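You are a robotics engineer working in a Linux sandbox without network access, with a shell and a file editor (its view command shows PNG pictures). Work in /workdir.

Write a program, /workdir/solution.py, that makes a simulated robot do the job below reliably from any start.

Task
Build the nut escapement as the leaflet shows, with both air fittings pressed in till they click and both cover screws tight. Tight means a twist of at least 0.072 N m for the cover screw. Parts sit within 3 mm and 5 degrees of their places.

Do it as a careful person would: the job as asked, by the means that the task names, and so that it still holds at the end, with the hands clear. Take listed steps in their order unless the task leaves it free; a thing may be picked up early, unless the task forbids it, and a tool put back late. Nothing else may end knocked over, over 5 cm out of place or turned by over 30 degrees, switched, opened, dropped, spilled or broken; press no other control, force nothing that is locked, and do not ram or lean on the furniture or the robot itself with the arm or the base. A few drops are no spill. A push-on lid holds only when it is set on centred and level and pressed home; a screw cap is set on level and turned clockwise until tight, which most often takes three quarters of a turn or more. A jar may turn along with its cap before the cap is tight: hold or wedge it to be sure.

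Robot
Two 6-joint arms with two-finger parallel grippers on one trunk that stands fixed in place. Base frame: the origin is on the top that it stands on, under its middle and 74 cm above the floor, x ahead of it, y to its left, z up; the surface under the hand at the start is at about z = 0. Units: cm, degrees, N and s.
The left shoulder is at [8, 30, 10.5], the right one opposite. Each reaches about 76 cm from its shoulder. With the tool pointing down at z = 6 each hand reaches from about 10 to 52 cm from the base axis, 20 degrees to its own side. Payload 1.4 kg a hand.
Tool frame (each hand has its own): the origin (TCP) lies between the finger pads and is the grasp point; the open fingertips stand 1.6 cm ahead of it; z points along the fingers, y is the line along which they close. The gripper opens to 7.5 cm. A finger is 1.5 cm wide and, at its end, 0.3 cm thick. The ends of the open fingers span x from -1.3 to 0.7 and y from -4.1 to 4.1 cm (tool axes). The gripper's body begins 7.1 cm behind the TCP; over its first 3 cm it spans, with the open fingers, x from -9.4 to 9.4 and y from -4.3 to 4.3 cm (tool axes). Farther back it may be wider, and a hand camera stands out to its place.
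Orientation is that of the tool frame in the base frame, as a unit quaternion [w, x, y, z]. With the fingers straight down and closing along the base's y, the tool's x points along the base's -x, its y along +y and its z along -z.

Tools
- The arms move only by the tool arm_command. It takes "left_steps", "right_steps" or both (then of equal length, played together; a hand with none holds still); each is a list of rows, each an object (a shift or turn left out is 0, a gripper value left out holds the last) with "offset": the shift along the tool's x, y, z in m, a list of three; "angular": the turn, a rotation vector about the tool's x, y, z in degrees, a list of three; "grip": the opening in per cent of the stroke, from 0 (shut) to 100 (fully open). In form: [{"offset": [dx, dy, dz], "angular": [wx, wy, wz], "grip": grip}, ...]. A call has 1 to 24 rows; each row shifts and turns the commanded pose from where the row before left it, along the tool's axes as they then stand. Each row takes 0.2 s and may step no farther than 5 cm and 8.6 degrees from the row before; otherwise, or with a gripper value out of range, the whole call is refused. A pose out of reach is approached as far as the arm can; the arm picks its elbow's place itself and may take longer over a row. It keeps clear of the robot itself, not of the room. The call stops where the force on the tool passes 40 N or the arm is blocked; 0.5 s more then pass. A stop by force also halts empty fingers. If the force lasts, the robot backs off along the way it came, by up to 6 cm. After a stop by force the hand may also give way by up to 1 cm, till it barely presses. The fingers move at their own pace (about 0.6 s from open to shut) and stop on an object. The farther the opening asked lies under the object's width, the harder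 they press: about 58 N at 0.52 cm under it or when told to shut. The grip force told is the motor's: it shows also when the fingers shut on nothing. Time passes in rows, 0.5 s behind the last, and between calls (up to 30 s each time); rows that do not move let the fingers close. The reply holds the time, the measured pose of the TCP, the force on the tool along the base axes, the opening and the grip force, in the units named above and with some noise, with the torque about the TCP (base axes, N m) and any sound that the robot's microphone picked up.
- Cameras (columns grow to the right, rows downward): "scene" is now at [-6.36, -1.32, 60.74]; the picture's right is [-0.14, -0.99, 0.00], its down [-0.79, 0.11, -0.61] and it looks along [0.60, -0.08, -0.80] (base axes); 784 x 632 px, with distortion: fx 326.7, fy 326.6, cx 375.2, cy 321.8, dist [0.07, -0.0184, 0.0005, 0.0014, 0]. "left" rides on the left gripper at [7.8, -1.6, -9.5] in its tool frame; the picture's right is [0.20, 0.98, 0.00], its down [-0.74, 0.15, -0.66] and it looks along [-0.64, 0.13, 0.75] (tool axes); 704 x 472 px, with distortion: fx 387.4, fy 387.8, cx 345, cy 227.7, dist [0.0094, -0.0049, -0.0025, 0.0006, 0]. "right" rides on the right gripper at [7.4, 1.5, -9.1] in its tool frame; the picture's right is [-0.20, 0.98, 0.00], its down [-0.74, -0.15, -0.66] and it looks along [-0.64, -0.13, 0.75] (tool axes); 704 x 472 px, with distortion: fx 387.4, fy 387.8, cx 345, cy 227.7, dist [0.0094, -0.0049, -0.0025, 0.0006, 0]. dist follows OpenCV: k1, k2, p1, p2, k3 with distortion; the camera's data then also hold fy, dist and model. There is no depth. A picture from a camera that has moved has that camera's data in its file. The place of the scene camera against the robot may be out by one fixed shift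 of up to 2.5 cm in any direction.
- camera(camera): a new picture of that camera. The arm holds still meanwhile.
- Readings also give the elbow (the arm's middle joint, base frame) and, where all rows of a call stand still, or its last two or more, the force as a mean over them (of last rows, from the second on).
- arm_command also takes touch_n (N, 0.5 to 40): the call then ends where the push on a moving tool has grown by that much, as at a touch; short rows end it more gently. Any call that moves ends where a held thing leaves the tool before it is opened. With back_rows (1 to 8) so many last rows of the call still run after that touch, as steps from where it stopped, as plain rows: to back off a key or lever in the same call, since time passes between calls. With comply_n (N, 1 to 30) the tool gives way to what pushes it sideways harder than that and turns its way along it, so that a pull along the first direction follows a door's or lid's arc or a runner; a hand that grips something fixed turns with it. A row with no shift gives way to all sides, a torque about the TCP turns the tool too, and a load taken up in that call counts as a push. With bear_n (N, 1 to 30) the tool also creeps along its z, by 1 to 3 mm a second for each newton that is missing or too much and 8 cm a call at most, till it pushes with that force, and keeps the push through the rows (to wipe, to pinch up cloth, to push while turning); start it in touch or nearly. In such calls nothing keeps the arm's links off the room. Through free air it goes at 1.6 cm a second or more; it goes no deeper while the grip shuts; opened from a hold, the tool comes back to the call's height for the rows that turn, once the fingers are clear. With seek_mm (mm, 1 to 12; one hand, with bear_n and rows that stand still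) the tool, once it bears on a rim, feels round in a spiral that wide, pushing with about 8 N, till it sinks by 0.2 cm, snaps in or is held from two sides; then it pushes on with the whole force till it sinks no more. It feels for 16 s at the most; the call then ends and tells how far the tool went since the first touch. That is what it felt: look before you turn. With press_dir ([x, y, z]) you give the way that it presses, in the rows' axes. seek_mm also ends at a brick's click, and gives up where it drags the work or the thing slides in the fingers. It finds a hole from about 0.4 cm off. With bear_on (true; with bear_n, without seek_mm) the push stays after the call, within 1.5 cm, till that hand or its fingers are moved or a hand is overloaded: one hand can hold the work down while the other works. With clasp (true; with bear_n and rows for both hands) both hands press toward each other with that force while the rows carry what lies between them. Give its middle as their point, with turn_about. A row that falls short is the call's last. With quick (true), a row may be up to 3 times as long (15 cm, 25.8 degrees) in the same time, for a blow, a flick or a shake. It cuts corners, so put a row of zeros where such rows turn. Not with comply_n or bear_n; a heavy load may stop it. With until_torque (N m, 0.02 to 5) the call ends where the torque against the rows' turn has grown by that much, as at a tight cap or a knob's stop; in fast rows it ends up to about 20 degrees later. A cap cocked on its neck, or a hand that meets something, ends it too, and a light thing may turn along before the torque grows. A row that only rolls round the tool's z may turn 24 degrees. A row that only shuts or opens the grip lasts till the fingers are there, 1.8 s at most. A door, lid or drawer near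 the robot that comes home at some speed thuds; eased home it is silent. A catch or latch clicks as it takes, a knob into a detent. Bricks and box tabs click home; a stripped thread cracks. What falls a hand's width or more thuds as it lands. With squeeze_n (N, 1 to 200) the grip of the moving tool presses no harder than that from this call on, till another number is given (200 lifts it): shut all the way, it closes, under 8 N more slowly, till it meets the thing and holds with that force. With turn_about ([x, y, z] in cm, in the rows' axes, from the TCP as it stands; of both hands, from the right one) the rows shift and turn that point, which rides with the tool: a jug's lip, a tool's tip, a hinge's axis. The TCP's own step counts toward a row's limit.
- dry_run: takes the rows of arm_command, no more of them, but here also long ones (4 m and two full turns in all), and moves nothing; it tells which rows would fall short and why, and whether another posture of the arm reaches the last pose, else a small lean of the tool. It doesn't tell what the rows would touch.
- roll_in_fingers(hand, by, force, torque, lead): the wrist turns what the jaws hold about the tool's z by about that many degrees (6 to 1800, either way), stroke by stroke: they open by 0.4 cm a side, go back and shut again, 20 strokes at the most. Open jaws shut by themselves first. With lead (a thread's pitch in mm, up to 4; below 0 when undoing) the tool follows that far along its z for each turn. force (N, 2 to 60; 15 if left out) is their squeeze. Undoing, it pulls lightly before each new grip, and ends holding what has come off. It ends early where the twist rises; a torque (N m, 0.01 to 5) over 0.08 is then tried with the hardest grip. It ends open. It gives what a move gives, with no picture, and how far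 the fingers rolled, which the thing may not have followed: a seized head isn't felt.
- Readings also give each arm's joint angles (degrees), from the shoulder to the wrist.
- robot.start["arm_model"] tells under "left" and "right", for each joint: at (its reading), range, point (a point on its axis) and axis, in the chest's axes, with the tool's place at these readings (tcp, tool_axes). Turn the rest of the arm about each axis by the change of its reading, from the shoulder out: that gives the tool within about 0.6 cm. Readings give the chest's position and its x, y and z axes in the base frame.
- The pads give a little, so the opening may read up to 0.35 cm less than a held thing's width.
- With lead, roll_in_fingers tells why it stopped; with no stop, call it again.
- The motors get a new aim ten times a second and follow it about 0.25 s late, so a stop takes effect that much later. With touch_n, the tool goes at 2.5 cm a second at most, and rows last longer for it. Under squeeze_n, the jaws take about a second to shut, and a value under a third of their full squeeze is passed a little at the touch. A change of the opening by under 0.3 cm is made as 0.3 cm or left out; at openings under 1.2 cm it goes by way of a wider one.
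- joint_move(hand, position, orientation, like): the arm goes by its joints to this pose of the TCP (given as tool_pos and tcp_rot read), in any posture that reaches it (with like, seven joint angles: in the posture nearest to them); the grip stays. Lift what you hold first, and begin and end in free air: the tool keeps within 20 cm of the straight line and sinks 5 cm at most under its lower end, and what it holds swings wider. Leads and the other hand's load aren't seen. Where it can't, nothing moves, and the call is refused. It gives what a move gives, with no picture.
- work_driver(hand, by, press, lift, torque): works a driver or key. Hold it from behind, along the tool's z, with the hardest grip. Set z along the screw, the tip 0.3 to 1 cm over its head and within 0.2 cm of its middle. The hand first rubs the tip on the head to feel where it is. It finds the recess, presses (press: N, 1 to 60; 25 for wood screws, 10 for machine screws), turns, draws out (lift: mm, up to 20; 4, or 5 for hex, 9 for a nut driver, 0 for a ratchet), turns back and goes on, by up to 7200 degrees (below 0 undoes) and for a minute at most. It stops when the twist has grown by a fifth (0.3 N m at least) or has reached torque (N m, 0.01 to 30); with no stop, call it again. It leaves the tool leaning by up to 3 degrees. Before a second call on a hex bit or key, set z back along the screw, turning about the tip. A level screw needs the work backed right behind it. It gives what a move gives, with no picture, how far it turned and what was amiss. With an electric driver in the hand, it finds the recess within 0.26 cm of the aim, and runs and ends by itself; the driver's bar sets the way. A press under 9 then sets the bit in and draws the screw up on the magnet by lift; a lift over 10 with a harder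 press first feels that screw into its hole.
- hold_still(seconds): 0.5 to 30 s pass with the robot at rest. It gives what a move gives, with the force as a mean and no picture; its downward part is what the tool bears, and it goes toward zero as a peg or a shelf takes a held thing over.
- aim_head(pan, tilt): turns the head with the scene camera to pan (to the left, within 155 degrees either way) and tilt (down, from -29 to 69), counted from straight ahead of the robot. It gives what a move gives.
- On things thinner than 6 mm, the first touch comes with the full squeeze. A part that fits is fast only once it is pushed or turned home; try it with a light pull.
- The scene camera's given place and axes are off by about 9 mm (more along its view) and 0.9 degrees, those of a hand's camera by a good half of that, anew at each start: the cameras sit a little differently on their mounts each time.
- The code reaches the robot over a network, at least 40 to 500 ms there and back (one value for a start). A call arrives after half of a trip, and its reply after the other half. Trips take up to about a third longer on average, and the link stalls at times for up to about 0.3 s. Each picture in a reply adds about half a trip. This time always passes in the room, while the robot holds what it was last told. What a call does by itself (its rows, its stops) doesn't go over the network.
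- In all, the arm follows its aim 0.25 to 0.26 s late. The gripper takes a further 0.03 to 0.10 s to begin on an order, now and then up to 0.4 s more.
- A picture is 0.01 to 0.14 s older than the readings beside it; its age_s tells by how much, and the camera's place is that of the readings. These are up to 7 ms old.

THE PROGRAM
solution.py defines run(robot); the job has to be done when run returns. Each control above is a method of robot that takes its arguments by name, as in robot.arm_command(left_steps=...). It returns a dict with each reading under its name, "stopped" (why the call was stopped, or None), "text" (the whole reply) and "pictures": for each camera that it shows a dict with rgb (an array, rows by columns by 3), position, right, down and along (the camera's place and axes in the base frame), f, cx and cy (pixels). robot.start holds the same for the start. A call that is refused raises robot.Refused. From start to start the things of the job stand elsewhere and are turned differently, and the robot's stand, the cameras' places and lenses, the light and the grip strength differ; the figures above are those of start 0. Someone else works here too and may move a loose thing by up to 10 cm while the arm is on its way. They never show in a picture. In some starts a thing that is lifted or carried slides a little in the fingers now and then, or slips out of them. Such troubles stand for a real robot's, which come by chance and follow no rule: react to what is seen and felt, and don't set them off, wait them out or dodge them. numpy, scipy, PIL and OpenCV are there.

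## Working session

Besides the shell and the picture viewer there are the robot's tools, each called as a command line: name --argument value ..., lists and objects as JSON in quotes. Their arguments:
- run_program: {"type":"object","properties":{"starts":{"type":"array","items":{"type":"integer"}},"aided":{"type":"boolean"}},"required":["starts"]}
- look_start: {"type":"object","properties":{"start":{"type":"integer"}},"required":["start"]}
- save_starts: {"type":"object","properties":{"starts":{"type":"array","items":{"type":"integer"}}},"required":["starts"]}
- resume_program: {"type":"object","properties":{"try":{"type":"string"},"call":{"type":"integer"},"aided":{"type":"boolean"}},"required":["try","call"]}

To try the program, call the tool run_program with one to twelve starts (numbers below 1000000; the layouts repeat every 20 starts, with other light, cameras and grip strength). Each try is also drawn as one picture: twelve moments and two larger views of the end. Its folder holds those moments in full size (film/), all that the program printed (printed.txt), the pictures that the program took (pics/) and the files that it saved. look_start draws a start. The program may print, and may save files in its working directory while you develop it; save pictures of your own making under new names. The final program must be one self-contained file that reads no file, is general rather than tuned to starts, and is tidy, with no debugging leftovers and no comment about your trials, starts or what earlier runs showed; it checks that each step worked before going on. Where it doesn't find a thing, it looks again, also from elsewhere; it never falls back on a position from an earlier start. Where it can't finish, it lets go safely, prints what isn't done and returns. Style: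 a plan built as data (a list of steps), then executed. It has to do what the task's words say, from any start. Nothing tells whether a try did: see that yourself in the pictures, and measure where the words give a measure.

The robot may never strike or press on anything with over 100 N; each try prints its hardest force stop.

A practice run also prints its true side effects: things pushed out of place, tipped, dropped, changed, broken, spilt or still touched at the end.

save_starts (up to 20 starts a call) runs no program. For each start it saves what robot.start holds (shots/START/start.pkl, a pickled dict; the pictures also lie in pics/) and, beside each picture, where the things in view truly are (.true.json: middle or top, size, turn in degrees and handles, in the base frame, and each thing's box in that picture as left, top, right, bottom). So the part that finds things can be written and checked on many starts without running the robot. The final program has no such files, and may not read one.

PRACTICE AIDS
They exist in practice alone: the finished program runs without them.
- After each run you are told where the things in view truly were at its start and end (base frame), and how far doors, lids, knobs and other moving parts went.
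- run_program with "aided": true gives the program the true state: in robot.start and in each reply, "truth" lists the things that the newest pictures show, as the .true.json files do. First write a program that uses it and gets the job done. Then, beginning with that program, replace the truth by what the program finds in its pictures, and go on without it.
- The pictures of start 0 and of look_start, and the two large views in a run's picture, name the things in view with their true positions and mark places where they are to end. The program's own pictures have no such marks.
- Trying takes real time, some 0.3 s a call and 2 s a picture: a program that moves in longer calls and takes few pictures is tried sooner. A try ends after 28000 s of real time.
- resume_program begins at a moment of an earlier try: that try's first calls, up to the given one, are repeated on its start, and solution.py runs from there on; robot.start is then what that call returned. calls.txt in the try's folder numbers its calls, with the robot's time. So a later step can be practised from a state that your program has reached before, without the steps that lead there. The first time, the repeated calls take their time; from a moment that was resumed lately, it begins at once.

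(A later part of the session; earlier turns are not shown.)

```bash
cd /workdir/dev; cat b_shape.py
```

```text
from a_geom import *


# ---------------------------------------------------------------------------
# Shapes: the edges that a camera sees, and convex blocks that hide and collide
# ---------------------------------------------------------------------------

class Block:
    def __init__(self, corners, colour):
        self.corners, self.colour = np.array(corners, float), colour
        self.hull = ConvexHull(self.corners)
        self.planes = np.unique(self.hull.equations.round(5), axis=0)

    def skin(self, spacing):
        """Evenly scattered points of the surface and their normals."""
        a, b, c = self.corners[self.hull.simplices].transpose(1, 0, 2)
        area = np.cumsum(np.linalg.norm(np.cross(b - a, c - a), axis=1) / 2)
        index = np.arange(max(6, int(area[-1] / spacing ** 2))) + 0.5
        face = np.searchsorted(area, index / len(index) * area[-1])
        root, share = np.sqrt(index * 0.7548777 % 1)[:, None], (index * 0.5698403 % 1)[:, None]
        return a[face] + root * (b[face] - a[face] + share * (c[face] - b[face])), self.hull.equations[face, :3]


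def ring(centre, radius, axis=Z, count=16):
    """Points of a circle and its tangents there."""
    angles = np.arange(count)[:, None] * 2 * np.pi / count
    u, v = swing(Z, axis)[:, :2].T
    return centre + radius * (np.cos(angles) * u + np.sin(angles) * v), np.cos(angles) * v - np.sin(angles) * u


class Shape:
    def __init__(self, spacing=0.25):
        self.spacing = spacing
        self.marks = np.zeros((0, 7))
        self.rods, self.blocks, self.outlines = [], [], {}

    def mark(self, points, tangents, weight):
        if weight:
            rows = np.c_[points, np.broadcast_to(tangents, points.shape), np.full(len(points), weight)]
            self.marks = np.vstack([self.marks, rows])
        return self

    def line(self, a, b, weight=1.0):
        a, b = np.array(a, float), np.array(b, float)
        count = max(2, round(norm(b - a) / self.spacing))
        return self.mark(a + (b - a) * (np.arange(count)[:, None] + 0.5) / count, unit(b - a), weight)

    def loop(self, corners, weight=1.0):
        for a, b in zip(corners, corners[1:] + corners[:1]):
            self.line(a, b, weight)
        return self

    def circle(self, centre, radius, axis=Z, weight=1.0):
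        return self.mark(*ring(np.array(centre, float), radius, axis), weight)

    def block(self, corners, colour):
        self.blocks.append(Block(corners, colour))
        return self

    def prism(self, outline, low, high, colour, weight=1.0, foot=0.5):
        top, bottom = ([(x, y, z) for x, y in outline] for z in (high, low))
        for a, b in zip(top, bottom):
            self.line(a, b, 0.7 * weight)
        return self.loop(top, weight).loop(bottom, foot * weight).block(top + bottom, colour)

    def box(self, xs, ys, zs, colour, **weights):
        return self.prism([(xs[0], ys[0]), (xs[1], ys[0]), (xs[1], ys[1]), (xs[0], ys[1])], *zs, colour, **weights)

    def hexagon(self, radius, low, high, colour):
        return self.prism(ring(np.zeros(3), radius, count=6)[0][:, :2], low, high, colour, weight=0.7, foot=1.0)

    def rod(self, a, b, radius, colour, ends=(1.0, 1.0)):
        a, b = np.array(a, float), np.array(b, float)
        self.rods.append((a, b, radius, max(2, round(norm(b - a) / min(self.spacing, radius)))))
        self.circle(a, radius, unit(b - a), ends[0]).circle(b, radius, unit(b - a), ends[1])
        return self.block(np.vstack([ring(end, radius, unit(b - a), 10)[0] for end in (a, b)]), colour)

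    def holes(self, spots, radius, heights):
        for (x, y), z in itertools.product(spots, heights):
            self.circle((x, y, z), radius)
        return self

    def add(self, other, placed, weight=1.0):
        marks = other.marks
        self.marks = np.vstack([self.marks, np.c_[apply(placed, marks[:, :3]), marks[:, 3:6] @ placed[:3, :3].T,
                                                  marks[:, 6] * weight]])
        self.rods += [(apply(placed, a), apply(placed, b), radius, count) for a, b, radius, count in other.rods]
        self.blocks += [Block(apply(placed, block.corners), block.colour) for block in other.blocks]
        return self

    def corners(self):
        return np.vstack([block.corners for block in self.blocks])

    def middle(self):
        return (self.corners.min(axis=0) + self.corners.max(axis=0)) / 2

    def radius(self):
        return float(np.linalg.norm(self.corners - self.middle, axis=1).max())

    def skin(self):
        """Points of the surface, their normals and their colours."""
        spacing = math.sqrt(sum(block.hull.area for block in self.blocks) / 300)
        skins = [block.skin(spacing) for block in self.blocks]
        colours = [[block.colour] * len(points) for block, (points, _) in zip(self.blocks, skins)]
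        return np.vstack([s[0] for s in skins]), np.vstack([s[1] for s in skins]), np.concatenate(colours)

    def edges(self, eye):
        """Rows of point, tangent and weight for the edges that show from there."""
        rows = [self.marks]
        for a, b, radius, count in self.rods:
            axis = unit(b - a)
            toward = eye - a - axis * ((eye - a) @ axis)
            near = radius / max(norm(toward), 1.01 * radius)
            along = a + (b - a) * (np.arange(count)[:, None] + 0.5) / count
            for side in (1, -1):
                offset = near * unit(toward) + side * math.sqrt(1 - near ** 2) * np.cross(axis, unit(toward))
                rows.append(np.c_[along + radius * offset, np.tile(axis, (count, 1)), np.ones(count)])
        rows = np.vstack(rows)
        return rows[~self.hides(eye, rows[:, :3])]

    def hides(self, eye, points, grow=-0.015):
        """Which of the points lie behind the shape."""
        hidden = np.zeros(len(points), bool)
        for block in self.blocks:
            start = block.planes[:, :3] @ eye + block.planes[:, 3] - grow
            end = points @ block.planes[:, :3].T + block.planes[:, 3] - grow
            crossing = start / np.where(start == end, 1e-9, start - end)
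            enters = np.where((start > 0) & (end < start), crossing, 0.0).max(axis=1, initial=0.0)
            leaves = np.where((start <= 0) & (end > start), crossing, 1.0).min(axis=1, initial=1.0)
            hidden |= (enters < leaves) & ~((start > 0) & (end > 0)).any(axis=1)
        return hidden

    def gap(self, points):
        """About how far each point is from the shape; below zero inside it."""
        return np.min([(points @ block.planes[:, :3].T + block.planes[:, 3]).max(axis=-1)
                       for block in self.blocks], axis=0)

    def outline(self, eye):
        """Edges, coloured points inside the silhouette and points just outside it, from about that direction."""
        key = tuple(np.round(unit(eye - self.middle) * 7).astype(int))
        if key not in self.outlines:
            eye = self.middle + unit(key) * (25.0 + 2 * self.radius)
            points, normals, colours = self.skin
            front = ~self.hides(eye, points)
            margin = 0.25 + 0.03 * self.radius
            shell = points + 2 * margin * normals
            beside = ~self.hides(eye, eye + 3 * (shell - eye), margin)
            edges = self.edges(eye)
            self.outlines[key] = (edges[::1 + len(edges) // 160], points[front], colours[front],
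                                  shell[beside], colours[beside])
        return self.outlines[key]


def span(half):
    return -half, half


def strip_shape(width, height, rows, colour):
    """The plate, a rail or the cover: pin holes at the ends and screw holes in the middle."""
    shape = Shape(0.3).box(span(5.99), span(width / 2 - 0.007), (0, height), colour)
    shape.holes(itertools.product(span(4.5), rows), 0.35, (0, height))
    return shape.holes(itertools.product([0], rows), 0.29, (0, height))


def cover_shape():
    shape = strip_shape(4.8, 0.77, span(1.65), "amber")
    return shape.rod((2.6, 0, 0.77), (2.6, 0, 1.75), 0.94, "dark").circle((2.6, 0, 1.75), 0.64)


def guide_shape():
    return Shape(0.2).box(span(0.993), span(2.99), (0, 1.78), "red").holes([(0, -2), (0, 2)], 0.35, (0, 1.78))


def shuttle_shape():
    shape, side, high, floor, tail = Shape(0.2), 1.195, 2.78, 0.76, 0.95
    for xs, ys, top in ((span(side), (-3.3, -2.2), high), (span(side), (-0.39, 1.1), high), ((0.7, side), (-3.3, 1.1), high),
                        (span(side), (-3.3, 1.1), floor), (span(side), span(3.3), floor), (span(side), (1.0, 3.3), tail)):
        shape.box(xs, ys, (0, top), "light", weight=0)
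    rim = [(-side, -3.3, 0), (side, -3.3, 0), (side, 1.1, tail), (-side, 1.1, tail),
           (-side, -0.39, floor), (0.7, -0.39, floor), (0.7, -2.2, floor), (-side, -2.2, floor)]
    for x, y, z in rim:
        shape.line((x, y, z), (x, y, high), 0.7)
    shape.loop([(x, y, high) for x, y, _ in rim]).loop(rim[4:], 0.5)
    shape.loop([(-side, 1.1, tail), (side, 1.1, tail), (side, 3.3, tail), (-side, 3.3, tail)])
    shape.loop([(-side, -3.3, 0), (side, -3.3, 0), (side, 3.3, 0), (-side, 3.3, 0)], 0.7)
    for x in span(side):
        shape.line((x, 3.3, 0), (x, 3.3, tail))
    return shape.holes([(0, 2.3)], 0.38, (0, tail))


def cylinder_shape():
    shape = Shape(0.2).box(span(1.49), span(2.195), (0, 2.78), "grey").holes([(0, -1.3), (0, 1.3)], 0.35, (0, 2.78))
    shape.rod((0, -2.2, 1.62), (0, -3.85, 1.62), 0.4, "grey", ends=(0.5, 0))
    shape.rod((0, -4.43, 0.3), (0, -4.43, 1.1), 0.28, "grey", ends=(0, 0))
    return shape.box(span(0.59), (-5.02, -3.85), (1.1, 2.2), "dark", foot=1.0)


def fitting_shape():
    shape = Shape(0.15).rod((0, 0, 0.04), (0, 0, 0.77), 0.29, "chrome", ends=(1, 0)).hexagon(0.63, 0.77, 2.28, "chrome")
    return shape.rod((0, 0, 2.28), (0, 0, 2.68), 0.632, "blue").circle((0, 0, 2.68), 0.303)


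def sensor_shape():
    shape = Shape(0.2).rod((0, 0, 0.1), (0, 0, 3.27), 0.6, "chrome", ends=(1, 0)).hexagon(0.925, 1.69, 2.07, "chrome")
    return shape.rod((0, 0, 3.27), (0, 0, 5.03), 0.68, "orange")


def screw_shape():
    shape = Shape(0.15).rod((0, 0, 0.05), (0, 0, 3.5), 0.245, "chrome", ends=(2.5, 0))
    return shape.rod((0, 0, 3.5), (0, 0, 3.8), 0.44, "chrome")


def base_shape():
    shape = Shape(0.45).box(span(9.73), span(7.745), (0, 1.8), "dark", foot=0.2)
    shape.spacing = 0.2
    shape.box((3.53, 5.47), (-6.29, -5.33), (1.8, 2.58), "grey", foot=0.3)
    pins = [(x, y, 4.18) for x in (-7.25, 1.75) for y in (-4.9, -1.6)]
    for x, y, top in pins + [(6.8, -4.45, 3.05), (6.8, -0.45, 3.05), (4.5, 3.45, 2.87), (4.5, 6.05, 2.87)]:
        shape.rod((x, y, 1.8), (x, y, top), 0.29, "grey", ends=(0.3, 1))
    return shape.holes([(-2.75, -4.9), (-2.75, -1.6)], 0.3, [1.8])


def rest_shape(length):
    shape = Shape(0.4).box(span(3.4), span(length / 2), (0, 0.4), "brown", weight=0.7)
    for xs in ((-3.5, -2.7), (2.7, 3.5)):
        shape.box(xs, span(length / 2), (0.4, 1.2), "brown", foot=0.3)
    return shape


def stand_shape():
    shape = Shape(0.3).box(span(7.0), span(1.99), (0, 2.38), "grey", foot=0.3)
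    return shape.holes([(-5, 0), (0, 0)], 0.35, [2.38]).holes([(5, 0)], 0.65, [2.38])


def holder_shape():
    return Shape(0.3).box(span(4.5), span(1.99), (0, 2.58), "grey", foot=0.3)


def driver_shape():
    shape = Shape(0.4).rod((-10.1, 0, 1.55), (-8.9, 0, 1.55), 1.4, "brass", ends=(0.5, 0.5))
    shape.rod((-8.9, 0, 1.55), (-3.3, 0, 1.55), 1.55, "dark", ends=(0, 0))
    shape.rod((-3.3, 0, 1.55), (-0.2, 0, 1.55), 1.3, "brass", ends=(0.5, 0.3))
    return shape.rod((-0.2, 0, 1.55), (10.0, 0, 1.55), 0.33, "grey", ends=(0, 0))


def leaflet_shape():
    face = [(-21.0, -9.1, 0.1), (21.0, -9.1, 0.1), (21.0, 5.5, 26.4), (-21.0, 5.5, 26.4)]
    return Shape(1.0).loop(face).block(face + [(x, 9.6, 0.1) for x in span(21.0)], "light")


@functools.lru_cache(maxsize=None)
def fingers_shape(opening):
    """Both fingers in the tool frame."""
    shape = Shape(0.25)
    for side in (1, -1):
        def at(x, y, z):
            return np.array([x, side * (opening / 2 + y), z])
        tip, far_tip, outer_tip = at(0.71, -0.03, 1.27), at(-0.45, -0.03, 1.29), at(0.71, 0.24, 1.27)
        root, kink, knee = at(1.05, 0.22, -5.58), at(0.81, 0.66, -1.5), at(0.87, 2.08, -5.08)
        flank, shoulder = at(-2.28, 0.01, -0.78), at(-4.78, 0.19, -3.58)
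        shape.line(tip, root, 0.4).line(tip, far_tip, 1.5).line(tip, outer_tip, 2.0).line(far_tip, flank)
        shape.line(flank, shoulder).line(outer_tip, kink).line(kink, knee)
        waist = tip + 0.4 * (root - tip)
        shape.block([tip, far_tip, outer_tip, flank, kink, waist], "dark")
        shape.block([flank, kink, waist, knee, root, shoulder], "dark")
    return shape


@functools.lru_cache(maxsize=None)
def jaws_shape(opening):
    """The fingers up to the gripper's body, a little on the large side."""
    shape = Shape()
    for side in (1, -1):
        tip = [(0.72, -0.03, 1.45), (-0.46, -0.03, 1.45), (0.72, 0.28, 1.45), (-0.46, 0.28, 1.45)]
        waist = [(0.88, 0.0, -1.5), (0.85, 0.7, -1.5), (-2.95, 0.0, -1.5), (-2.95, 0.7, -1.5)]
        root = [(1.1, 0.1, -6.6), (1.0, 2.15, -5.0), (1.0, 2.15, -6.6), (-6.2, 0.1, -4.9), (-6.0, 1.9, -5.0),
                (-9.4, 0.1, -6.4), (-9.4, 1.5, -6.6)]
        for corners in (tip + waist, waist + root):
            shape.block([(x, side * (opening / 2 + y), z) for x, y, z in corners], "dark")
    return shape


@functools.lru_cache(maxsize=None)
def hand_shape(opening):
    """The whole gripper with its camera."""
    shape = Shape().add(jaws_shape(opening), np.eye(4))
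    shape.box((-9.4, 1.0), span(4.6), (-10.0, -6.6), "dark", weight=0)
    shape.box((-8.0, -0.8), span(3.6), (-19.0, -10.0), "dark", weight=0)
    camera = [(9.7, -8.1), (11.3, -9.9), (8.0, -13.5), (5.9, -11.0), (0.0, -14.0), (0.0, -16.0)]
    for corners in (camera[:4], camera[2:]):
        shape.block([(x, y, z) for x, z in corners for y in span(4.0)], "dark")
    return shape
```

```bash
cd /workdir/dev; cat c_vision.py
```

```text
from b_shape import *


# ---------------------------------------------------------------------------
# Pictures, and fitting a shape's edges to them
# ---------------------------------------------------------------------------

# Each colour's range of warmth, greenness and brightness, as logarithms counted from the mat's.
COLOURS = {"mat": ((-0.25, 0.2), (-0.15, 0.15), (-9, 9)),
           "grey": ((0.2, 0.9), (-0.13, 0.13), (-9, 9)),
           "chrome": ((0.15, 0.9), (-0.13, 0.13), (-9, 9)),
           "light": ((0.3, 0.95), (-0.13, 0.13), (-0.2, 9)),
           "dark": ((0.2, 0.85), (-0.13, 0.13), (-9, 0.3)),
           "brass": ((0.95, 9), (0.09, 9), (-9, 9)),
           "amber": ((0.75, 1.9), (0.02, 0.35), (-9, 0.4)),
           "brown": ((0.85, 1.8), (-0.2, 0.05), (-9, 9)),
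           "red": ((0.8, 9), (-9, -0.25), (-9, 9)),
           "orange": ((1.3, 9), (-0.38, 0.2), (-0.3, 9)),
           "blue": ((-9, -0.2), (-0.25, 0.35), (-9, 9))}
COLOUR_INDEX = {name: index for index, name in enumerate(COLOURS)}
DIRECTIONS = 8


def tones(rgb):
    red, green, blue = np.log(cv2.GaussianBlur(rgb.astype(np.float32), (0, 0), 0.7) + 6).transpose(2, 0, 1)
    return np.stack([red - blue, green - blue - 0.55 * (red - blue), (red + green + blue) / 3])


def mat_tone(rgb):
    """The tone of the blue mat, which fills much of the picture."""
    values = tones(rgb).reshape(3, -1)
    bluish = values[0] < np.percentile(values[0], 12) + 0.1
    return np.median(values[:, bluish], axis=1)


class Picture:
    def __init__(self, data, mat):
        self.rgb, self.mat = data["rgb"], mat
        self.focal = np.array([data["f"], data.get("fy", data["f"])])
        self.centre = np.array([data["cx"], data["cy"]])
        self.lens = np.array(data.get("dist", np.zeros(5)), float)
        self.size = np.array(self.rgb.shape[1::-1])
        self.image = cv2.GaussianBlur(self.rgb.astype(np.float32) / 255, (0, 0), 0.6)
        self.blind = np.zeros(self.rgb.shape[:2], np.uint8)

    def project(self, points):
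        """Pixels of points in the camera's frame."""
        depth = np.maximum(points[..., 2], 0.5)
        x, y = np.clip(points[..., 0] / depth, -3, 3), np.clip(points[..., 1] / depth, -3, 3)
        k1, k2, p1, p2, k3 = self.lens
        r = np.minimum(x * x + y * y, 2.6)
        bulge = 1 + r * (k1 + r * (k2 + r * k3))
        return self.centre + self.focal * np.stack([x * bulge + 2 * p1 * x * y + p2 * (r + 2 * x * x),
                                                    y * bulge + 2 * p2 * x * y + p1 * (r + 2 * y * y)], axis=-1)

    def rays(self, pixels):
        plane = ((np.array(pixels, float) - self.centre) / self.focal).reshape(-1, 1, 2)
        return np.c_[cv2.undistortPoints(plane, np.eye(3), self.lens).reshape(-1, 2), np.ones(len(plane))]

    def at(self, layer, pixels):
        columns, rows = np.clip(np.round(pixels), 0, self.size - 1).astype(int).T
        return layer[..., rows, columns]

    def shows(self, pixels):
        return ((pixels > 3) & (pixels < self.size - 4)).all(axis=-1) & (self.at(self.blind, pixels) == 0)

    def silhouette(self, shape, seen, margin=0):
        layer = np.zeros_like(self.blind)
        for block in shape.blocks:
            corners = apply(seen, block.corners)
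            if corners[:, 2].min() > 0.5:
                cv2.fillConvexPoly(layer, cv2.convexHull(np.round(self.project(corners)).astype(np.int32)), 1)
        return cv2.dilate(layer, np.ones((2 * margin + 1,) * 2, np.uint8))

    def colours(self):
        """For each colour, how well each pixel has it."""
        values = tones(self.rgb) - self.mat[:, None, None].astype(np.float32)
        layers = {name: np.min([np.clip(0.5 + np.minimum(value - low, high - value) / soft, 0, 1)
                                for value, (low, high), soft in zip(values, ranges, (0.16, 0.08, 0.4))], axis=0)
                  for name, ranges in COLOURS.items()}
        glare = np.clip((self.image[..., :2].min(axis=2) - 0.85) / 0.1, 0, 0.8)
        for name, alike in (("brass", glare), ("amber", glare), ("grey", glare), ("chrome", glare),
                            ("light", 0.7 * layers["grey"]), ("dark", 0.5 * layers["grey"])):
            layers[name] = np.maximum(layers[name], alike)
        return np.array(list(layers.values()))

    def slopes(self):
        """For each direction, how clearly each pixel lies on an edge with that normal."""
        across, down = (cv2.Sobel(self.image, -1, *order) / 8 for order in ((1, 0), (0, 1)))
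        xx, yy, xy = (across ** 2).sum(axis=2), (down ** 2).sum(axis=2), (across * down).sum(axis=2)
        contrast = (xx + yy) / (self.image.mean(axis=2) + 0.15) ** 2
        angle = np.arctan2(2 * xy, xx - yy)
        return np.array([contrast / (contrast + 0.07 ** 2) * np.maximum(np.cos(angle - 2 * np.pi * k / DIRECTIONS), 0) ** 2
                         for k in range(DIRECTIONS)], np.float32)

    def crossings(self, pixels, normals, reach):
        """Offsets and strengths of the strongest edges across each normal."""
        steps = np.arange(-reach - 1.5, reach + 1.6, 0.5)
        profile = sum(cv2.remap(self.image, ((pixels + aside * normals[:, ::-1] * (-1, 1))[:, None]
                                             + steps[:, None] * normals[:, None]).astype(np.float32),
                                None, cv2.INTER_CUBIC, borderMode=cv2.BORDER_REPLICATE) for aside in (-1, 0, 1)) / 3
        slope = np.linalg.norm(profile[:, 2:] - profile[:, :-2], axis=2)
        before, here, after = slope[:, :-2], slope[:, 1:-1], slope[:, 2:]
        peak = (here > before) & (here >= after)
        strength = peak * here / (profile[:, 2:-2].mean(axis=2) + 0.15)
        offset = steps[2:-2] + peak * 0.25 * (before - after) / np.minimum(before - 2 * here + after, -1e-9)
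        best = np.argsort(-strength, axis=1)[:, :5]
        return np.take_along_axis(offset, best, 1), np.take_along_axis(strength, best, 1)


class View:
    """A shape to be found in a picture, and the screens (shape and pose in the camera's frame) that may hide it."""

    def __init__(self, picture, shape, screens=()):
        self.picture, self.shape, self.screens = picture, shape, screens

    def scale(self, seen):
        """Pixels to the centimetre."""
        return self.picture.focal[0] / norm(apply(seen, self.shape.middle))

    def open_to_sight(self, points):
        clear = self.picture.shows(self.picture.project(points)) & (points[:, 2] > 2)
        for shape, seen in self.screens:
            back = inverse(seen)
            clear[clear] = ~shape.hides(back[:3, 3], apply(back, points[clear]), 0.06)
        return clear

    def edges(self, seen):
        """Points, weights, pixels and normals of the edges in sight, and their share of all that face the camera."""
        rows = self.shape.edges(inverse(seen)[:3, 3])
        points = apply(seen, rows[:, :3])
        pixels = self.picture.project(points)
        run = self.picture.project(points + 0.01 * rows[:, 3:6] @ seen[:3, :3].T) - pixels
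        keep = self.open_to_sight(points) & (np.linalg.norm(run, axis=1) * points[:, 2] > 0.002 * self.picture.focal[0])
        return rows[keep, :3], rows[keep, 6], pixels[keep], unit(run[keep])[:, ::-1] * (-1, 1), keep.sum() / max(len(keep), 1)

    def shifts(self, seen, points, normals):
        """How each edge point moves along its normal, in pixels, as the pose changes."""
        local = apply(seen, points)
        scaled = normals * self.picture.focal / local[:, 2:]
        along = np.c_[scaled, -(scaled * local[:, :2]).sum(axis=1) / local[:, 2]] @ seen[:3, :3]
        return np.c_[along, np.radians(np.cross(points, along))]

    def has_colours(self, seen, points, colours):
        """How well the points that are in sight show their colours, and those colours."""
        points = apply(seen, points)
        clear = self.open_to_sight(points)
        layers = self.picture.at(self.picture.colours, self.picture.project(points[clear]))
        return layers[[COLOUR_INDEX[colour] for colour in colours[clear]], np.arange(clear.sum())], colours[clear]

    def colouring(self, seen):
        """How well the silhouette has the shape's colours, its surroundings lack them, and the worst of them shows."""
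        outline = self.shape.outline(inverse(seen)[:3, 3])
        (inner, colours), (outer, _) = self.has_colours(seen, *outline[1:3]), self.has_colours(seen, *outline[3:])
        inner = np.maximum(inner, 0.5 * (colours == "chrome"))
        parts = [inner, 1 - outer] + [inner[colours == colour] for colour in set(colours)]
        means = [float(part.sum() + 0.5) / (len(part) + 1) for part in parts]
        return means[0], means[1], min(means[2:], default=0.0)

    def borrowed(self, seen):
        """The share of the edges in sight that run along edges of the screens."""
        _, weights, pixels, normals, _ = self.edges(seen)
        shared, reach = np.zeros(len(pixels), bool), 0.8 + 0.08 * self.scale(seen)
        for shape, placed in self.screens:
            _, _, others, their_normals, _ = View(self.picture, shape).edges(placed)
            offsets = others - pixels[:, None]
            shared |= ((np.abs((offsets * normals[:, None]).sum(axis=2)) < reach) & (np.abs(normals @ their_normals.T) > 0.97)
                       & (np.linalg.norm(offsets, axis=2) < reach + 0.25 * self.scale(seen))).any(axis=1)
        return float(weights @ shared / max(weights.sum(), 1.0))


class Match:
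    """A pose in the camera's frame, its spread, and the share of the edges that the picture bears out."""

    def __init__(self, seen, spread, support=0.0, in_sight=0.0, count=0):
        self.seen, self.spread, self.support, self.in_sight, self.count = seen, spread, support, in_sight, count


def nearest_edges(offsets, strengths, expected, blur):
    """The likely offset of each edge point and the trust in it."""
    odds = strengths ** 2 / (strengths ** 2 + 0.06 ** 2) * np.sqrt(np.minimum(strengths, 0.6))
    odds = odds * np.exp(-0.5 * ((offsets - expected[:, None]) / blur) ** 2)
    total = odds.sum(axis=1)
    return (odds * offsets).sum(axis=1) / np.maximum(total, 1e-12), total / (total + 0.03)


def fit(views, start, expected, spread, blur):
    """Moves a pose till the edges lie on the pictures' edges, starting from 'blur' pixels off."""
    seen, stiffness = start, np.linalg.inv(spread)
    for blur in np.geomspace(max(blur, 1.0), 0.7, 3 + int(2.2 * math.log(max(blur, 1.0)))):
        found = []
        for view in views:
            points, weights, pixels, normals, in_sight = view.edges(seen)
            if len(points) < 8:
                return Match(expected, spread)
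            found.append((view, points, weights, pixels, normals,
                          view.picture.crossings(pixels, normals, max(3, round(2.5 * blur)))))
        for _ in range(3):
            total, pull = stiffness.copy(), -stiffness @ twist_of(inverse(expected) @ seen)
            borne, weight = 0.0, 0.0
            for view, points, weights, pixels, normals, crossings in found:
                moved = ((view.picture.project(apply(seen, points)) - pixels) * normals).sum(axis=1)
                offset, trust = nearest_edges(*crossings, moved, blur)
                shifts = view.shifts(seen, points, normals)
                weighted = shifts.T * trust * weights / (2 * blur) ** 2
                total, pull = total + weighted @ shifts, pull + weighted @ (offset - moved)
                borne, weight = borne + trust @ weights, weight + weights.sum()
            seen = seen @ from_twist(np.linalg.solve(total, pull))
    return Match(seen, np.linalg.inv(total), borne / weight, in_sight, len(points))


def best_fit(views, expected, spread, tries=1):
    """The best of several fits that start scattered as widely as the pose is uncertain."""
    points, _, _, normals, _ = views[0].edges(expected)
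    if len(points) < 8:
        return Match(expected, spread)
    shifts = views[0].shifts(expected, points, normals)
    blur = math.sqrt(((shifts @ spread) * shifts).sum(axis=1).mean())
    scatter = np.random.default_rng(0).multivariate_normal(np.zeros(6), spread, tries)
    matches = [fit(views, expected, expected, spread, min(blur, 14.0))]
    for index, twist in enumerate(scatter[1:]):
        matches.append(fit(views, expected @ from_twist(twist * (index > 0)), expected, spread, min(blur / 2, 3 + index % 3 * 3)))
    return max(matches, key=lambda match: match.support * match.count ** 0.25
               * (1 - 0.002 * surprise(twist_of(inverse(expected) @ match.seen), spread)))


def surprise(change, spread):
    return float(change @ np.linalg.solve(spread, change))


def spread_of(*deviations):
    return np.diag(np.square(np.array(deviations, float)))


def carrier(relative):
    """What a small change of one frame does to another, which has the pose 'relative' in the first."""
    axes, origin = relative[:3, :3], relative[:3, 3]
    return np.block([[axes.T, axes.T @ np.radians(np.cross(np.eye(3), origin)).T], [np.zeros((3, 3)), axes.T]])


def carried(spread, relative):
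    return carrier(relative) @ spread @ carrier(relative).T


# ---------------------------------------------------------------------------
# Searching a picture for a shape that lies in a known way, anywhere and turned anyhow
# ---------------------------------------------------------------------------

TILE = 48


class Search:
    def __init__(self, picture, camera, taken, blind):
        """'camera' is the camera's pose; 'taken' marks the pixels of other things and 'blind' those of the robot."""
        self.picture, self.camera, self.blind = picture, camera, blind
        self.taken = np.maximum(taken, blind).astype(np.float32)
        self.stacks = {}

    def stack(self, step):
        """Edge layers, then colour layers, then layers for the lack of each colour, one cell to 'step' pixels."""
        if step not in self.stacks:
            free, seeing = 1 - self.taken, 1 - self.blind
            slopes = np.array([cv2.dilate(layer, np.ones((step | 1,) * 2, np.uint8)) for layer in self.picture.slopes])
            layers = np.vstack([(1.4 * slopes - 0.8 * slopes.mean(axis=0)) * seeing + 0.2 * (1 - seeing),
                                self.picture.colours * free + 0.4 * self.taken,
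                                (1 - self.picture.colours) * free + 0.7 * self.taken]).astype(np.float32)
            cells = np.array([cv2.GaussianBlur(cv2.blur(layer, (step | 1,) * 2)[::step, ::step], (0, 0), 0.6) for layer in layers])
            width = TILE // step
            padded = np.pad(cells, ((0, 0), (width, width), (width, width)), constant_values=0.25)
            self.stacks[step] = np.lib.stride_tricks.sliding_window_view(padded, (width, width), axis=(1, 2))
        return self.stacks[step]

    def on_plane(self, pixels, height):
        rays = self.picture.rays(pixels) @ self.camera[:3, :3].T
        return self.camera[:3, 3] + rays * (height - self.camera[2, 3]) / np.minimum(rays[:, 2:], -0.05)

    def scores(self, shape, placed, step):
        """How well the shape matches at each shift within a tile."""
        seen = inverse(self.camera) @ placed
        edges, inner, inner_colours, outer, outer_colours = shape.outline(inverse(seen)[:3, 3])
        pixels = self.picture.project(apply(seen, np.vstack([edges[:, :3], inner, outer, edges[:, :3] + 0.05 * edges[:, 3:6]])))
        run = pixels[-len(edges):] - pixels[:len(edges)]
        layers = np.r_[np.round(np.arctan2(run[:, 0], -run[:, 1]) / np.pi * DIRECTIONS).astype(int) % DIRECTIONS,
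                       [DIRECTIONS + COLOUR_INDEX[colour] for colour in inner_colours],
                       [DIRECTIONS + len(COLOURS) + COLOUR_INDEX[colour] for colour in outer_colours]].astype(int)
        weights = np.r_[0.5 * edges[:, 6] / edges[:, 6].sum(), np.full(len(inner), 0.33 / len(inner)),
                        np.full(len(outer), 0.17 / max(len(outer), 1))].astype(np.float32)
        stack = self.stack(step)
        cells = np.round(pixels[:-len(edges)] / step).astype(int) + TILE // step - TILE // step // 2
        columns, rows = np.clip(cells, 0, np.array(stack.shape[2:0:-1]) - 1).T
        return np.tensordot(weights, stack[layers, rows, columns], 1)

    def candidates(self, shape, lying, period, allowed, count):
        """The best poses, each 'lying' moved and turned in the plane; the looks repeat every 'period' degrees."""
        middle = apply(lying, shape.middle)
        lying = shift(-middle[0], -middle[1]) @ lying
        own = self.picture.colours[[COLOUR_INDEX[colour] for colour in set(shape.skin[2])]].max(axis=0) * (1 - self.taken)
        own, found = cv2.blur(own, (3, 3)), []
        for u, v in itertools.product(*(range(TILE // 2, size + TILE // 2, TILE) for size in self.picture.size)):
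            spot = self.on_plane([(u, v)], middle[2])[0]
            distance = norm(spot - self.camera[:3, 3])
            scale = self.picture.focal[0] / apply(inverse(self.camera), spot)[2]
            half = TILE // 2 + int(0.3 * shape.radius * scale)
            coloured = own[max(v - half, 0):v + half, max(u - half, 0):u + half]
            if not allowed(spot, 0.13 * distance) or (coloured > 0.5).sum() < min(0.25 * (shape.radius * scale) ** 2, 250):
                continue
            step = max(size for size in (1, 2, 3, 4, 6, 8) if size <= max(1, (0.12 + 0.04 * shape.radius) * scale))
            turns = np.arange(0, period, period / math.ceil(period / min(20, 3.2 * math.degrees(step / scale / shape.radius))))
            scores = np.array([self.scores(shape, flat(*spot[:2], yaw=yaw) @ lying, step) for yaw in turns])
            peaks = (scores == maximum_filter(scores, (3, 7, 7), mode=("wrap", "nearest", "nearest"))) & (scores > 0.8 * scores.max())
            for index, row, column in np.argwhere(peaks):
                pixel = np.array([u, v]) + (np.array([column, row]) - TILE // step // 2) * step
                found.append((scores[index, row, column], self.on_plane([pixel], middle[2])[0], turns[index]))
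        chosen = []
        for _, spot, yaw in sorted(found, key=lambda item: -item[0]):
            if len(chosen) < count and allowed(spot, 0.0) and all(
                    norm(spot - other) > 0.3 + 0.15 * shape.radius or abs(wrap((yaw - turned) * 360 / period)) * period / 360 > 25
                    for other, turned in chosen):
                chosen.append((spot, yaw))
        return [flat(*spot[:2], yaw=yaw) @ lying for spot, yaw in chosen]
```

```bash
cd /workdir/dev; cat d_arm.py
```

```text
from a_geom import *


# ---------------------------------------------------------------------------
# The arms: joint angles are azimuth, shoulder, elbow, pitch, side and roll
# ---------------------------------------------------------------------------

SHOULDER_REACH, UPPER_ARM, FOREARM, WRIST_LINK, FOREARM_BEND = 2.0, 26.4, 25.22, 7.4, 13.78
WRIST_TO_TCP = np.array([4.4, 0.0, 16.63])
JOINT_LOW = np.array([-125.0, -45.0, 38.0, -86.0, -80.0, -116.0])
JOINT_HIGH = np.array([125.0, 110.0, 150.0, 86.5, 80.0, 116.0])
STROKE = 7.5
AZIMUTH_PLAY = 0.2
FRICTION_LAG = np.array([0.35, 0.85, 0.9, 0.65, 0.5, 0.55])
STIFFNESS = np.array([1.4, 1.4, 1.4, 0.175, 0.175, 0.175])
ROW_SHIFT, ROW_TURN, ROWS_PER_CALL = 4.5, 8.0, 24


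class Setback(Exception):
    """Something didn't work out, and the step has to be tried again."""


def link_frames(shoulder, q):
    """The frame of each joint and, last, that of the TCP."""
    steps = (shift(*shoulder) @ turn(Z, q[0]),
             shift(SHOULDER_REACH) @ turn(Y, q[1]),
             shift(z=UPPER_ARM) @ turn(Y, q[2] - FOREARM_BEND),
             shift(z=FOREARM) @ turn(Y, q[3] + FOREARM_BEND),
             shift(z=WRIST_LINK) @ turn(X, q[4]),
             turn(Z, q[5]),
             shift(*WRIST_TO_TCP))
    return list(itertools.accumulate(steps, np.matmul))


def tool_pose(shoulder, q):
    return link_frames(shoulder, q)[-1]


def joint_angles(shoulder, tool):
    """The joint angles for one tool pose or an array of them; out of reach, the elbow comes out straight."""
    axes = tool[..., :3, :3]
    wrist = tool[..., :3, 3] - axes @ WRIST_TO_TCP - shoulder
    azimuth = np.arctan2(wrist[..., 1], wrist[..., 0])
    cos, sin = np.cos(azimuth)[..., None], np.sin(azimuth)[..., None]
    outward = cos * axes[..., 0, :] + sin * axes[..., 1, :]
    across = cos * axes[..., 1, :] - sin * axes[..., 0, :]
    pitch = np.arctan2(outward[..., 2], axes[..., 2, 2]) % (2 * np.pi)
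    reach = np.hypot(wrist[..., 0], wrist[..., 1]) - SHOULDER_REACH - WRIST_LINK * np.sin(pitch)
    height = wrist[..., 2] - WRIST_LINK * np.cos(pitch)
    bend = np.arccos(np.clip((reach ** 2 + height ** 2 - UPPER_ARM ** 2 - FOREARM ** 2)
                             / (2 * UPPER_ARM * FOREARM), -1.0, 1.0))
    lean = np.arctan2(reach, height) - np.arctan2(FOREARM * np.sin(bend), UPPER_ARM + FOREARM * np.cos(bend))
    elbow = bend + math.radians(FOREARM_BEND)
    return np.degrees(np.stack([azimuth, lean, elbow, pitch - lean - elbow,
                                -np.arcsin(np.clip(across[..., 2], -1.0, 1.0)),
                                np.arctan2(across[..., 0], across[..., 1])], axis=-1))


def joint_margin(q):
    return np.minimum(q - JOINT_LOW, JOINT_HIGH - q).min(axis=-1)


def joint_effects(shoulder, q, point):
    """What a degree at each joint does to a point on the tool (cm) and to its orientation (degrees)."""
    frames = link_frames(shoulder, q)
    axes = np.array([frame[:3, column] for frame, column in zip(frames, (2, 1, 1, 1, 0, 2))])
    levers = point - np.array([frame[:3, 3] for frame in frames[:6]])
    return np.vstack([np.radians(np.cross(axes, levers)).T, axes.T])


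def row_between(start, goal):
    step = np.round(twist_of(inverse(start) @ goal), 7)
    return {"offset": (step[:3] / 100).tolist(), "angular": step[3:].tolist()}


class Arm:
    """One arm. 'joints' is where the motors are and 'aim' where they are told to be."""

    def __init__(self, robot, side, errors):
        self.robot, self.side, self.errors = robot, side, errors
        points = np.array(robot.start["arm_model"][side]["point"]) + robot.start["chest position"]
        self.shoulder = np.array([points[0, 0], points[0, 1], points[1, 2]])
        self.outward = 1.0 if side == "left" else -1.0
        self.joints, self.play = None, 0.0
        self.read(robot.start)
        self.aim, self.aim_known = self.joints.copy(), False
        self.lag = np.c_[np.zeros(6), FRICTION_LAG]
        self.lag_spread = np.array([np.diag([0.3, 0.25 * friction]) ** 2 for friction in FRICTION_LAG])
        self.camera = self.stated_camera = inverse(self.reading) @ stated_pose(robot.start["pictures"][side])
        self.held, self.heard = None, ""

    def read(self, reply):
        w, x, y, z = reply[self.side + "_tcp_rot"]
        self.reading = pose(reply[self.side + "_tool_pos"], Rotation.from_quat([x, y, z, w]).as_matrix())
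        joints = joint_angles(self.shoulder, self.reading)
        told = np.delete(reply[self.side + "_joint angles"], 2) - 90.0 * np.eye(6)[4]
        told[[0, 4, 5]] *= -self.outward
        sharpness = joint_effects(self.shoulder, joints, self.reading[:3, 3]) * np.array([[4.0]] * 3 + [[1.0]] * 3)
        joints += np.linalg.solve(sharpness.T @ sharpness + np.eye(6), told - joints)
        self.note(joints)
        self.reply, self.opening = reply, reply[self.side + "_opening"]
        self.force = np.array(reply[self.side + "_wrist_force"])

    def read_picture(self, picture):
        """The arm may have crept since the last reply, and the camera's data tell where to."""
        self.reading = stated_pose(picture) @ inverse(self.stated_camera)
        self.note(joint_angles(self.shoulder, self.reading))

    def note(self, joints):
        if self.joints is not None:
            self.play = float(np.clip(self.play + self.joints[0] - joints[0], -AZIMUTH_PLAY, AZIMUTH_PLAY))
            self.errors.drift(self.side, joints - self.joints)
        self.joints = joints

    def links(self):
        return self.joints + self.play * np.eye(6)[0]

    def true_pose(self, links=None, errors=None):
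        lasting, passing, mount, hand = (self.errors.values if errors is None else errors)[ERRORS[self.side]].reshape(4, 6)
        q = (self.links() if links is None else links) + lasting + passing
        return shift(*self.shoulder) @ from_twist(mount) @ tool_pose(np.zeros(3), q) @ from_twist(hand)

    def links_for(self, tool):
        lasting, passing, mount, hand = self.errors.values[ERRORS[self.side]].reshape(4, 6)
        plain = inverse(shift(*self.shoulder) @ from_twist(mount)) @ tool @ inverse(from_twist(hand))
        return joint_angles(np.zeros(3), plain) - lasting - passing

    def links_near(self, tool):
        """Link angles for that place of the TCP, with the tool leaning outward as far as the wrist needs it."""
        sideways = np.cross(unit((tool[:3, 3] - self.shoulder) * (1, 1, 0)), Z)
        for _ in range(8):
            links = self.links_for(tool)
            excess = max(links[3] - JOINT_HIGH[3], JOINT_LOW[2] - links[2]) + 1.5
            if excess < 0.3:
                break
            tool = pose(tool[:3, 3], rotation(sideways * min(0.4 * excess, 6.0)) @ tool[:3, :3])
        return np.clip(links, JOINT_LOW, JOINT_HIGH)

    def give(self, links, point):
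        """By how much the joints yield to each newton that pulls a point on the tool down."""
        point = apply(tool_pose(self.shoulder, links), point)
        return -math.degrees(0.01) * joint_effects(self.shoulder, links, point)[2] / STIFFNESS

    def sag(self, links):
        """By how much the joints yield to the weight of what the hand holds."""
        return self.held.thing.weight * self.give(links, apply(self.held.pose, self.held.thing.shape.middle)) if self.held else 0.0

    def call(self, control, **arguments):
        try:
            reply = getattr(self.robot, control)(**arguments)
        except self.robot.Refused as refusal:
            self.aim, self.aim_known = self.joints.copy(), False
            raise Setback(f"the {self.side} arm refused a move") from refusal
        self.read(reply)
        self.heard += reply["text"]
        if reply["stopped"] or control != "arm_command":
            self.aim, self.aim_known = self.joints.copy(), False
        return reply

    def jump(self, aim):
        """Sets the aim outright; rows only count on from the last one."""
        aim = np.clip(aim, JOINT_LOW, JOINT_HIGH)
        goal = tool_pose(self.shoulder, aim)
        x, y, z, w = Rotation.from_matrix(goal[:3, :3]).as_quat()
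        try:
            reply = self.call("joint_move", hand=self.side, position=goal[:3, 3].tolist(), orientation=[w, x, y, z])
        except Setback:
            return
        if not reply["stopped"]:
            self.aim, self.aim_known = aim, True

    def send(self, aims, opening=None, **options):
        """Plays the aims, a row each or more where a step is too long. False if the robot stopped short."""
        rows, last = [], tool_pose(self.shoulder, self.aim)
        aims = np.clip(aims, JOINT_LOW - 1.0, JOINT_HIGH + 1.0)
        for aim in aims:
            goal = tool_pose(self.shoulder, aim)
            whole = twist_of(inverse(last) @ goal)
            count = max(1, math.ceil(norm(whole[:3]) / (ROW_SHIFT + 0.4)), math.ceil(norm(whole[3:]) / (ROW_TURN + 0.5)))
            for index in range(count):
                following = between(last, goal, 1.0 / (count - index))
                rows.append(row_between(last, following))
                last = following
        if opening is not None:
            rows[0]["grip"] = float(np.clip(100 * opening / STROKE, 0, 100))
        self.aim = aims[-1]
        for first in range(0, len(rows), ROWS_PER_CALL):
            steps = {self.side + "_steps": rows[first:first + ROWS_PER_CALL]}
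            if self.call("arm_command", **steps, **options)["stopped"]:
                return False
        return True

    def meets_robot(self, tool):
        """Whether the way to that pose is barred by the robot itself."""
        row = row_between(tool_pose(self.shoulder, self.aim), tool_pose(self.shoulder, self.links_for(tool)))
        return "would meet" in self.robot.dry_run(**{self.side + "_steps": [row]})["text"]

    def grip(self, opening, **options):
        return self.send([self.aim] * 2, opening, **options)

    def follow(self, path, opening=None, rest=1):
        """Takes the links along a path, each motor aimed ahead by what friction, play and the load take up."""
        aims, links, play = [], self.links(), self.play
        lead = self.aim - self.joints + self.sag(links)
        start, way = self.joints, np.zeros(6)
        for following in path:
            moving = np.abs(following - links) > 0.015
            way = np.where(moving, np.sign(following - links), way)
            lead = np.where(moving, self.lag[:, 0] + way * self.lag[:, 1], lead)
            play = -AZIMUTH_PLAY * way[0] if moving[0] else play
            links = np.where(moving, following, links)
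            aims.append(links + lead - self.sag(links) - play * np.eye(6)[0])
        return self.send(aims + aims[-1:] * rest, opening), way * (np.abs(self.joints - start) > 0.12)

    def learn_lag(self, way, noise):
        """Each joint rests short of its aim by an offset plus or minus its friction; both are filtered."""
        short = self.aim - self.joints + self.sag(self.joints)
        self.lag_spread += np.diag([0.5 * noise, 0.1 * noise]) ** 2
        for joint in np.flatnonzero(way):
            row, spread = np.array([1.0, way[joint]]), self.lag_spread[joint]
            gain = spread @ row / (row @ spread @ row + noise ** 2)
            self.lag[joint] += gain * np.clip(short[joint] - row @ self.lag[joint], -1.5, 1.5)
            self.lag_spread[joint] = spread - np.outer(gain, row @ spread)
        self.lag = np.clip(self.lag, np.c_[np.full(6, -2.0), 0.4 * FRICTION_LAG], np.c_[np.full(6, 2.0), 2.0 * FRICTION_LAG])

    def change_load(self):
        self.lag[:, 0] = 0.0
        self.lag_spread[:, 0, 0] += 0.6 ** 2

    def travel(self, corners, opening=None):
        """Goes through free air from one set of link angles to the next."""
        path, last = [], self.links()
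        for corner in corners:
            frames = [tool_pose(self.shoulder, last + (corner - last) * share) for share in np.linspace(0, 1, 5)]
            steps = np.array([twist_of(inverse(a) @ b) for a, b in zip(frames, frames[1:])])
            count = math.ceil(4 * max(np.linalg.norm(steps[:, :3], axis=1).max() / ROW_SHIFT,
                                      np.linalg.norm(steps[:, 3:], axis=1).max() / ROW_TURN, 0.01))
            path += list(np.linspace(last, corner, count + 1)[1:])
            last = corner
        if not self.aim_known:
            self.jump(self.joints)
        done, way = self.follow(path, opening)
        if done and np.abs(self.links() - last).max() > 3.5:
            self.jump(last)
        elif done:
            self.learn_lag(way, 0.25)
        return done

    def glide(self, goal, step=1.5, opening=None, free=True):
        """Takes the tool straight to a pose; 'free' tells that it touches nothing there."""
        start = self.true_pose()
        whole = twist_of(inverse(start) @ goal)
        count = max(1, math.ceil(norm(whole[:3]) / step), math.ceil(norm(whole[3:]) / (3 * step)))
        path = [self.links_near(between(start, goal, (index + 1) / count)) for index in range(count)]
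        done, way = self.follow(path, opening)
        if done and free:
            self.learn_lag(way, 0.15)
        return done

    def miss(self, goal, point):
        """How far a point on the tool, and the tool's orientation, are from where the goal has them."""
        here = self.true_pose()
        return np.r_[apply(goal, point) - apply(here, point), rotation_vector(goal @ inverse(here))]

    def is_far_from(self, goal):
        miss = self.miss(goal, np.zeros(3))
        return norm(miss[:3]) > 1.3 or norm(miss[3:]) > 7.0

    def trim(self, goal, point, tolerance, tries=5):
        """Brings the tool to a pose within the tolerances, moving as few joints as will do."""
        for _ in range(tries):
            miss = self.miss(goal, point) / tolerance
            if np.abs(miss).max() < 1.0 or self.is_far_from(goal):
                break
            effects = joint_effects(self.shoulder, self.links(), apply(self.reading, point)) / tolerance[:, None]
            options = []
            for chosen in itertools.product((0.0, 1.0), repeat=6):
                used = effects * chosen
                step = np.linalg.solve(used.T @ used + 0.05 * np.eye(6), used.T @ miss)
                unsure = (used ** 2).sum(axis=0) @ np.array([0.1, 0.07, 0.07, 0.05, 0.05, 0.05]) ** 2
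                options.append((((miss - used @ step) ** 2).sum() + 0.5 * unsure + 0.02 * sum(chosen), tuple(step)))
            step = np.array(min(options[1:])[1])
            before = self.joints
            done, way = self.follow([self.links() + step], rest=2)
            if not done:
                return False
            self.learn_lag(way, 0.08)
            stuck = (np.abs(step) > 0.03) & (way == 0) & (np.abs(self.joints - before) < 0.4 * np.abs(step))
            self.lag += 0.05 * stuck[:, None] * np.c_[np.sign(step), np.ones(6)]
        return np.abs(self.miss(goal, point) / tolerance).max() < 1.0


def stated_pose(picture):
    axes = np.array([picture["right"], picture["down"], picture["along"]]).T
    return pose(picture["position"], Rotation.from_matrix(axes).as_matrix())


# ---------------------------------------------------------------------------
# What the readings and the cameras' data get wrong, learnt from the pictures
# ---------------------------------------------------------------------------

ERRORS = {"left": slice(0, 24), "right": slice(24, 48), "scene": slice(48, 54), "base": slice(54, 57)}
PASSING_SPREAD = [0.1, 0.08, 0.1, 0.2, 0.2, 0.3]
ARM_SPREAD = ([1.2, 0.7, 0.7, 2.0, 2.0, 2.0] + PASSING_SPREAD + [0.4, 0.5, 0.15, 0.6, 0.5, 0.4]
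              + [0.06, 0.06, 0.15, 0.4, 0.3, 0.4])


class Errors:
    """A Kalman filter over the scene camera's offset, the base's place and, for each arm, the lasting and the
    passing offsets of its joints and those of its mount and its hand."""

    def __init__(self):
        self.values = np.zeros(57)
        self.spread = np.diag(np.square(ARM_SPREAD * 2 + [1.8] * 3 + [0.9] * 3 + [4.0, 4.0, 5.0]))

    def loosen(self, name, amounts):
        index = ERRORS[name].start + np.arange(len(amounts))
        self.spread[index, index] += np.square(amounts)

    def drift(self, side, motion):
        share, kept = math.exp(-(0.2 + norm(motion)) / 20), np.ones(len(self.values))
        kept[ERRORS[side]][6:12] = share
        self.values, self.spread = self.values * kept, self.spread * np.outer(kept, kept)
        self.loosen(side, np.r_[0.003 * np.sqrt(np.abs(motion)), math.sqrt(1 - share ** 2) * np.array(PASSING_SPREAD)])

    def slopes(self, predict):
        """How a predicted pose depends on each error."""
        back, steps = inverse(predict(self.values)), 0.01 * np.eye(len(self.values))
        return np.array([twist_of(back @ predict(self.values + step)) / 0.01 for step in steps]).T

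    def update(self, slopes, prior, change, posterior):
        """A large correction leaves some doubt behind, since the slopes hold for small ones only."""
        gain = self.spread @ slopes.T @ np.linalg.inv(prior)
        self.values = self.values + gain @ change
        self.spread = self.spread - gain @ (prior - posterior) @ gain.T + np.diag(np.square(0.1 * gain @ change))
```

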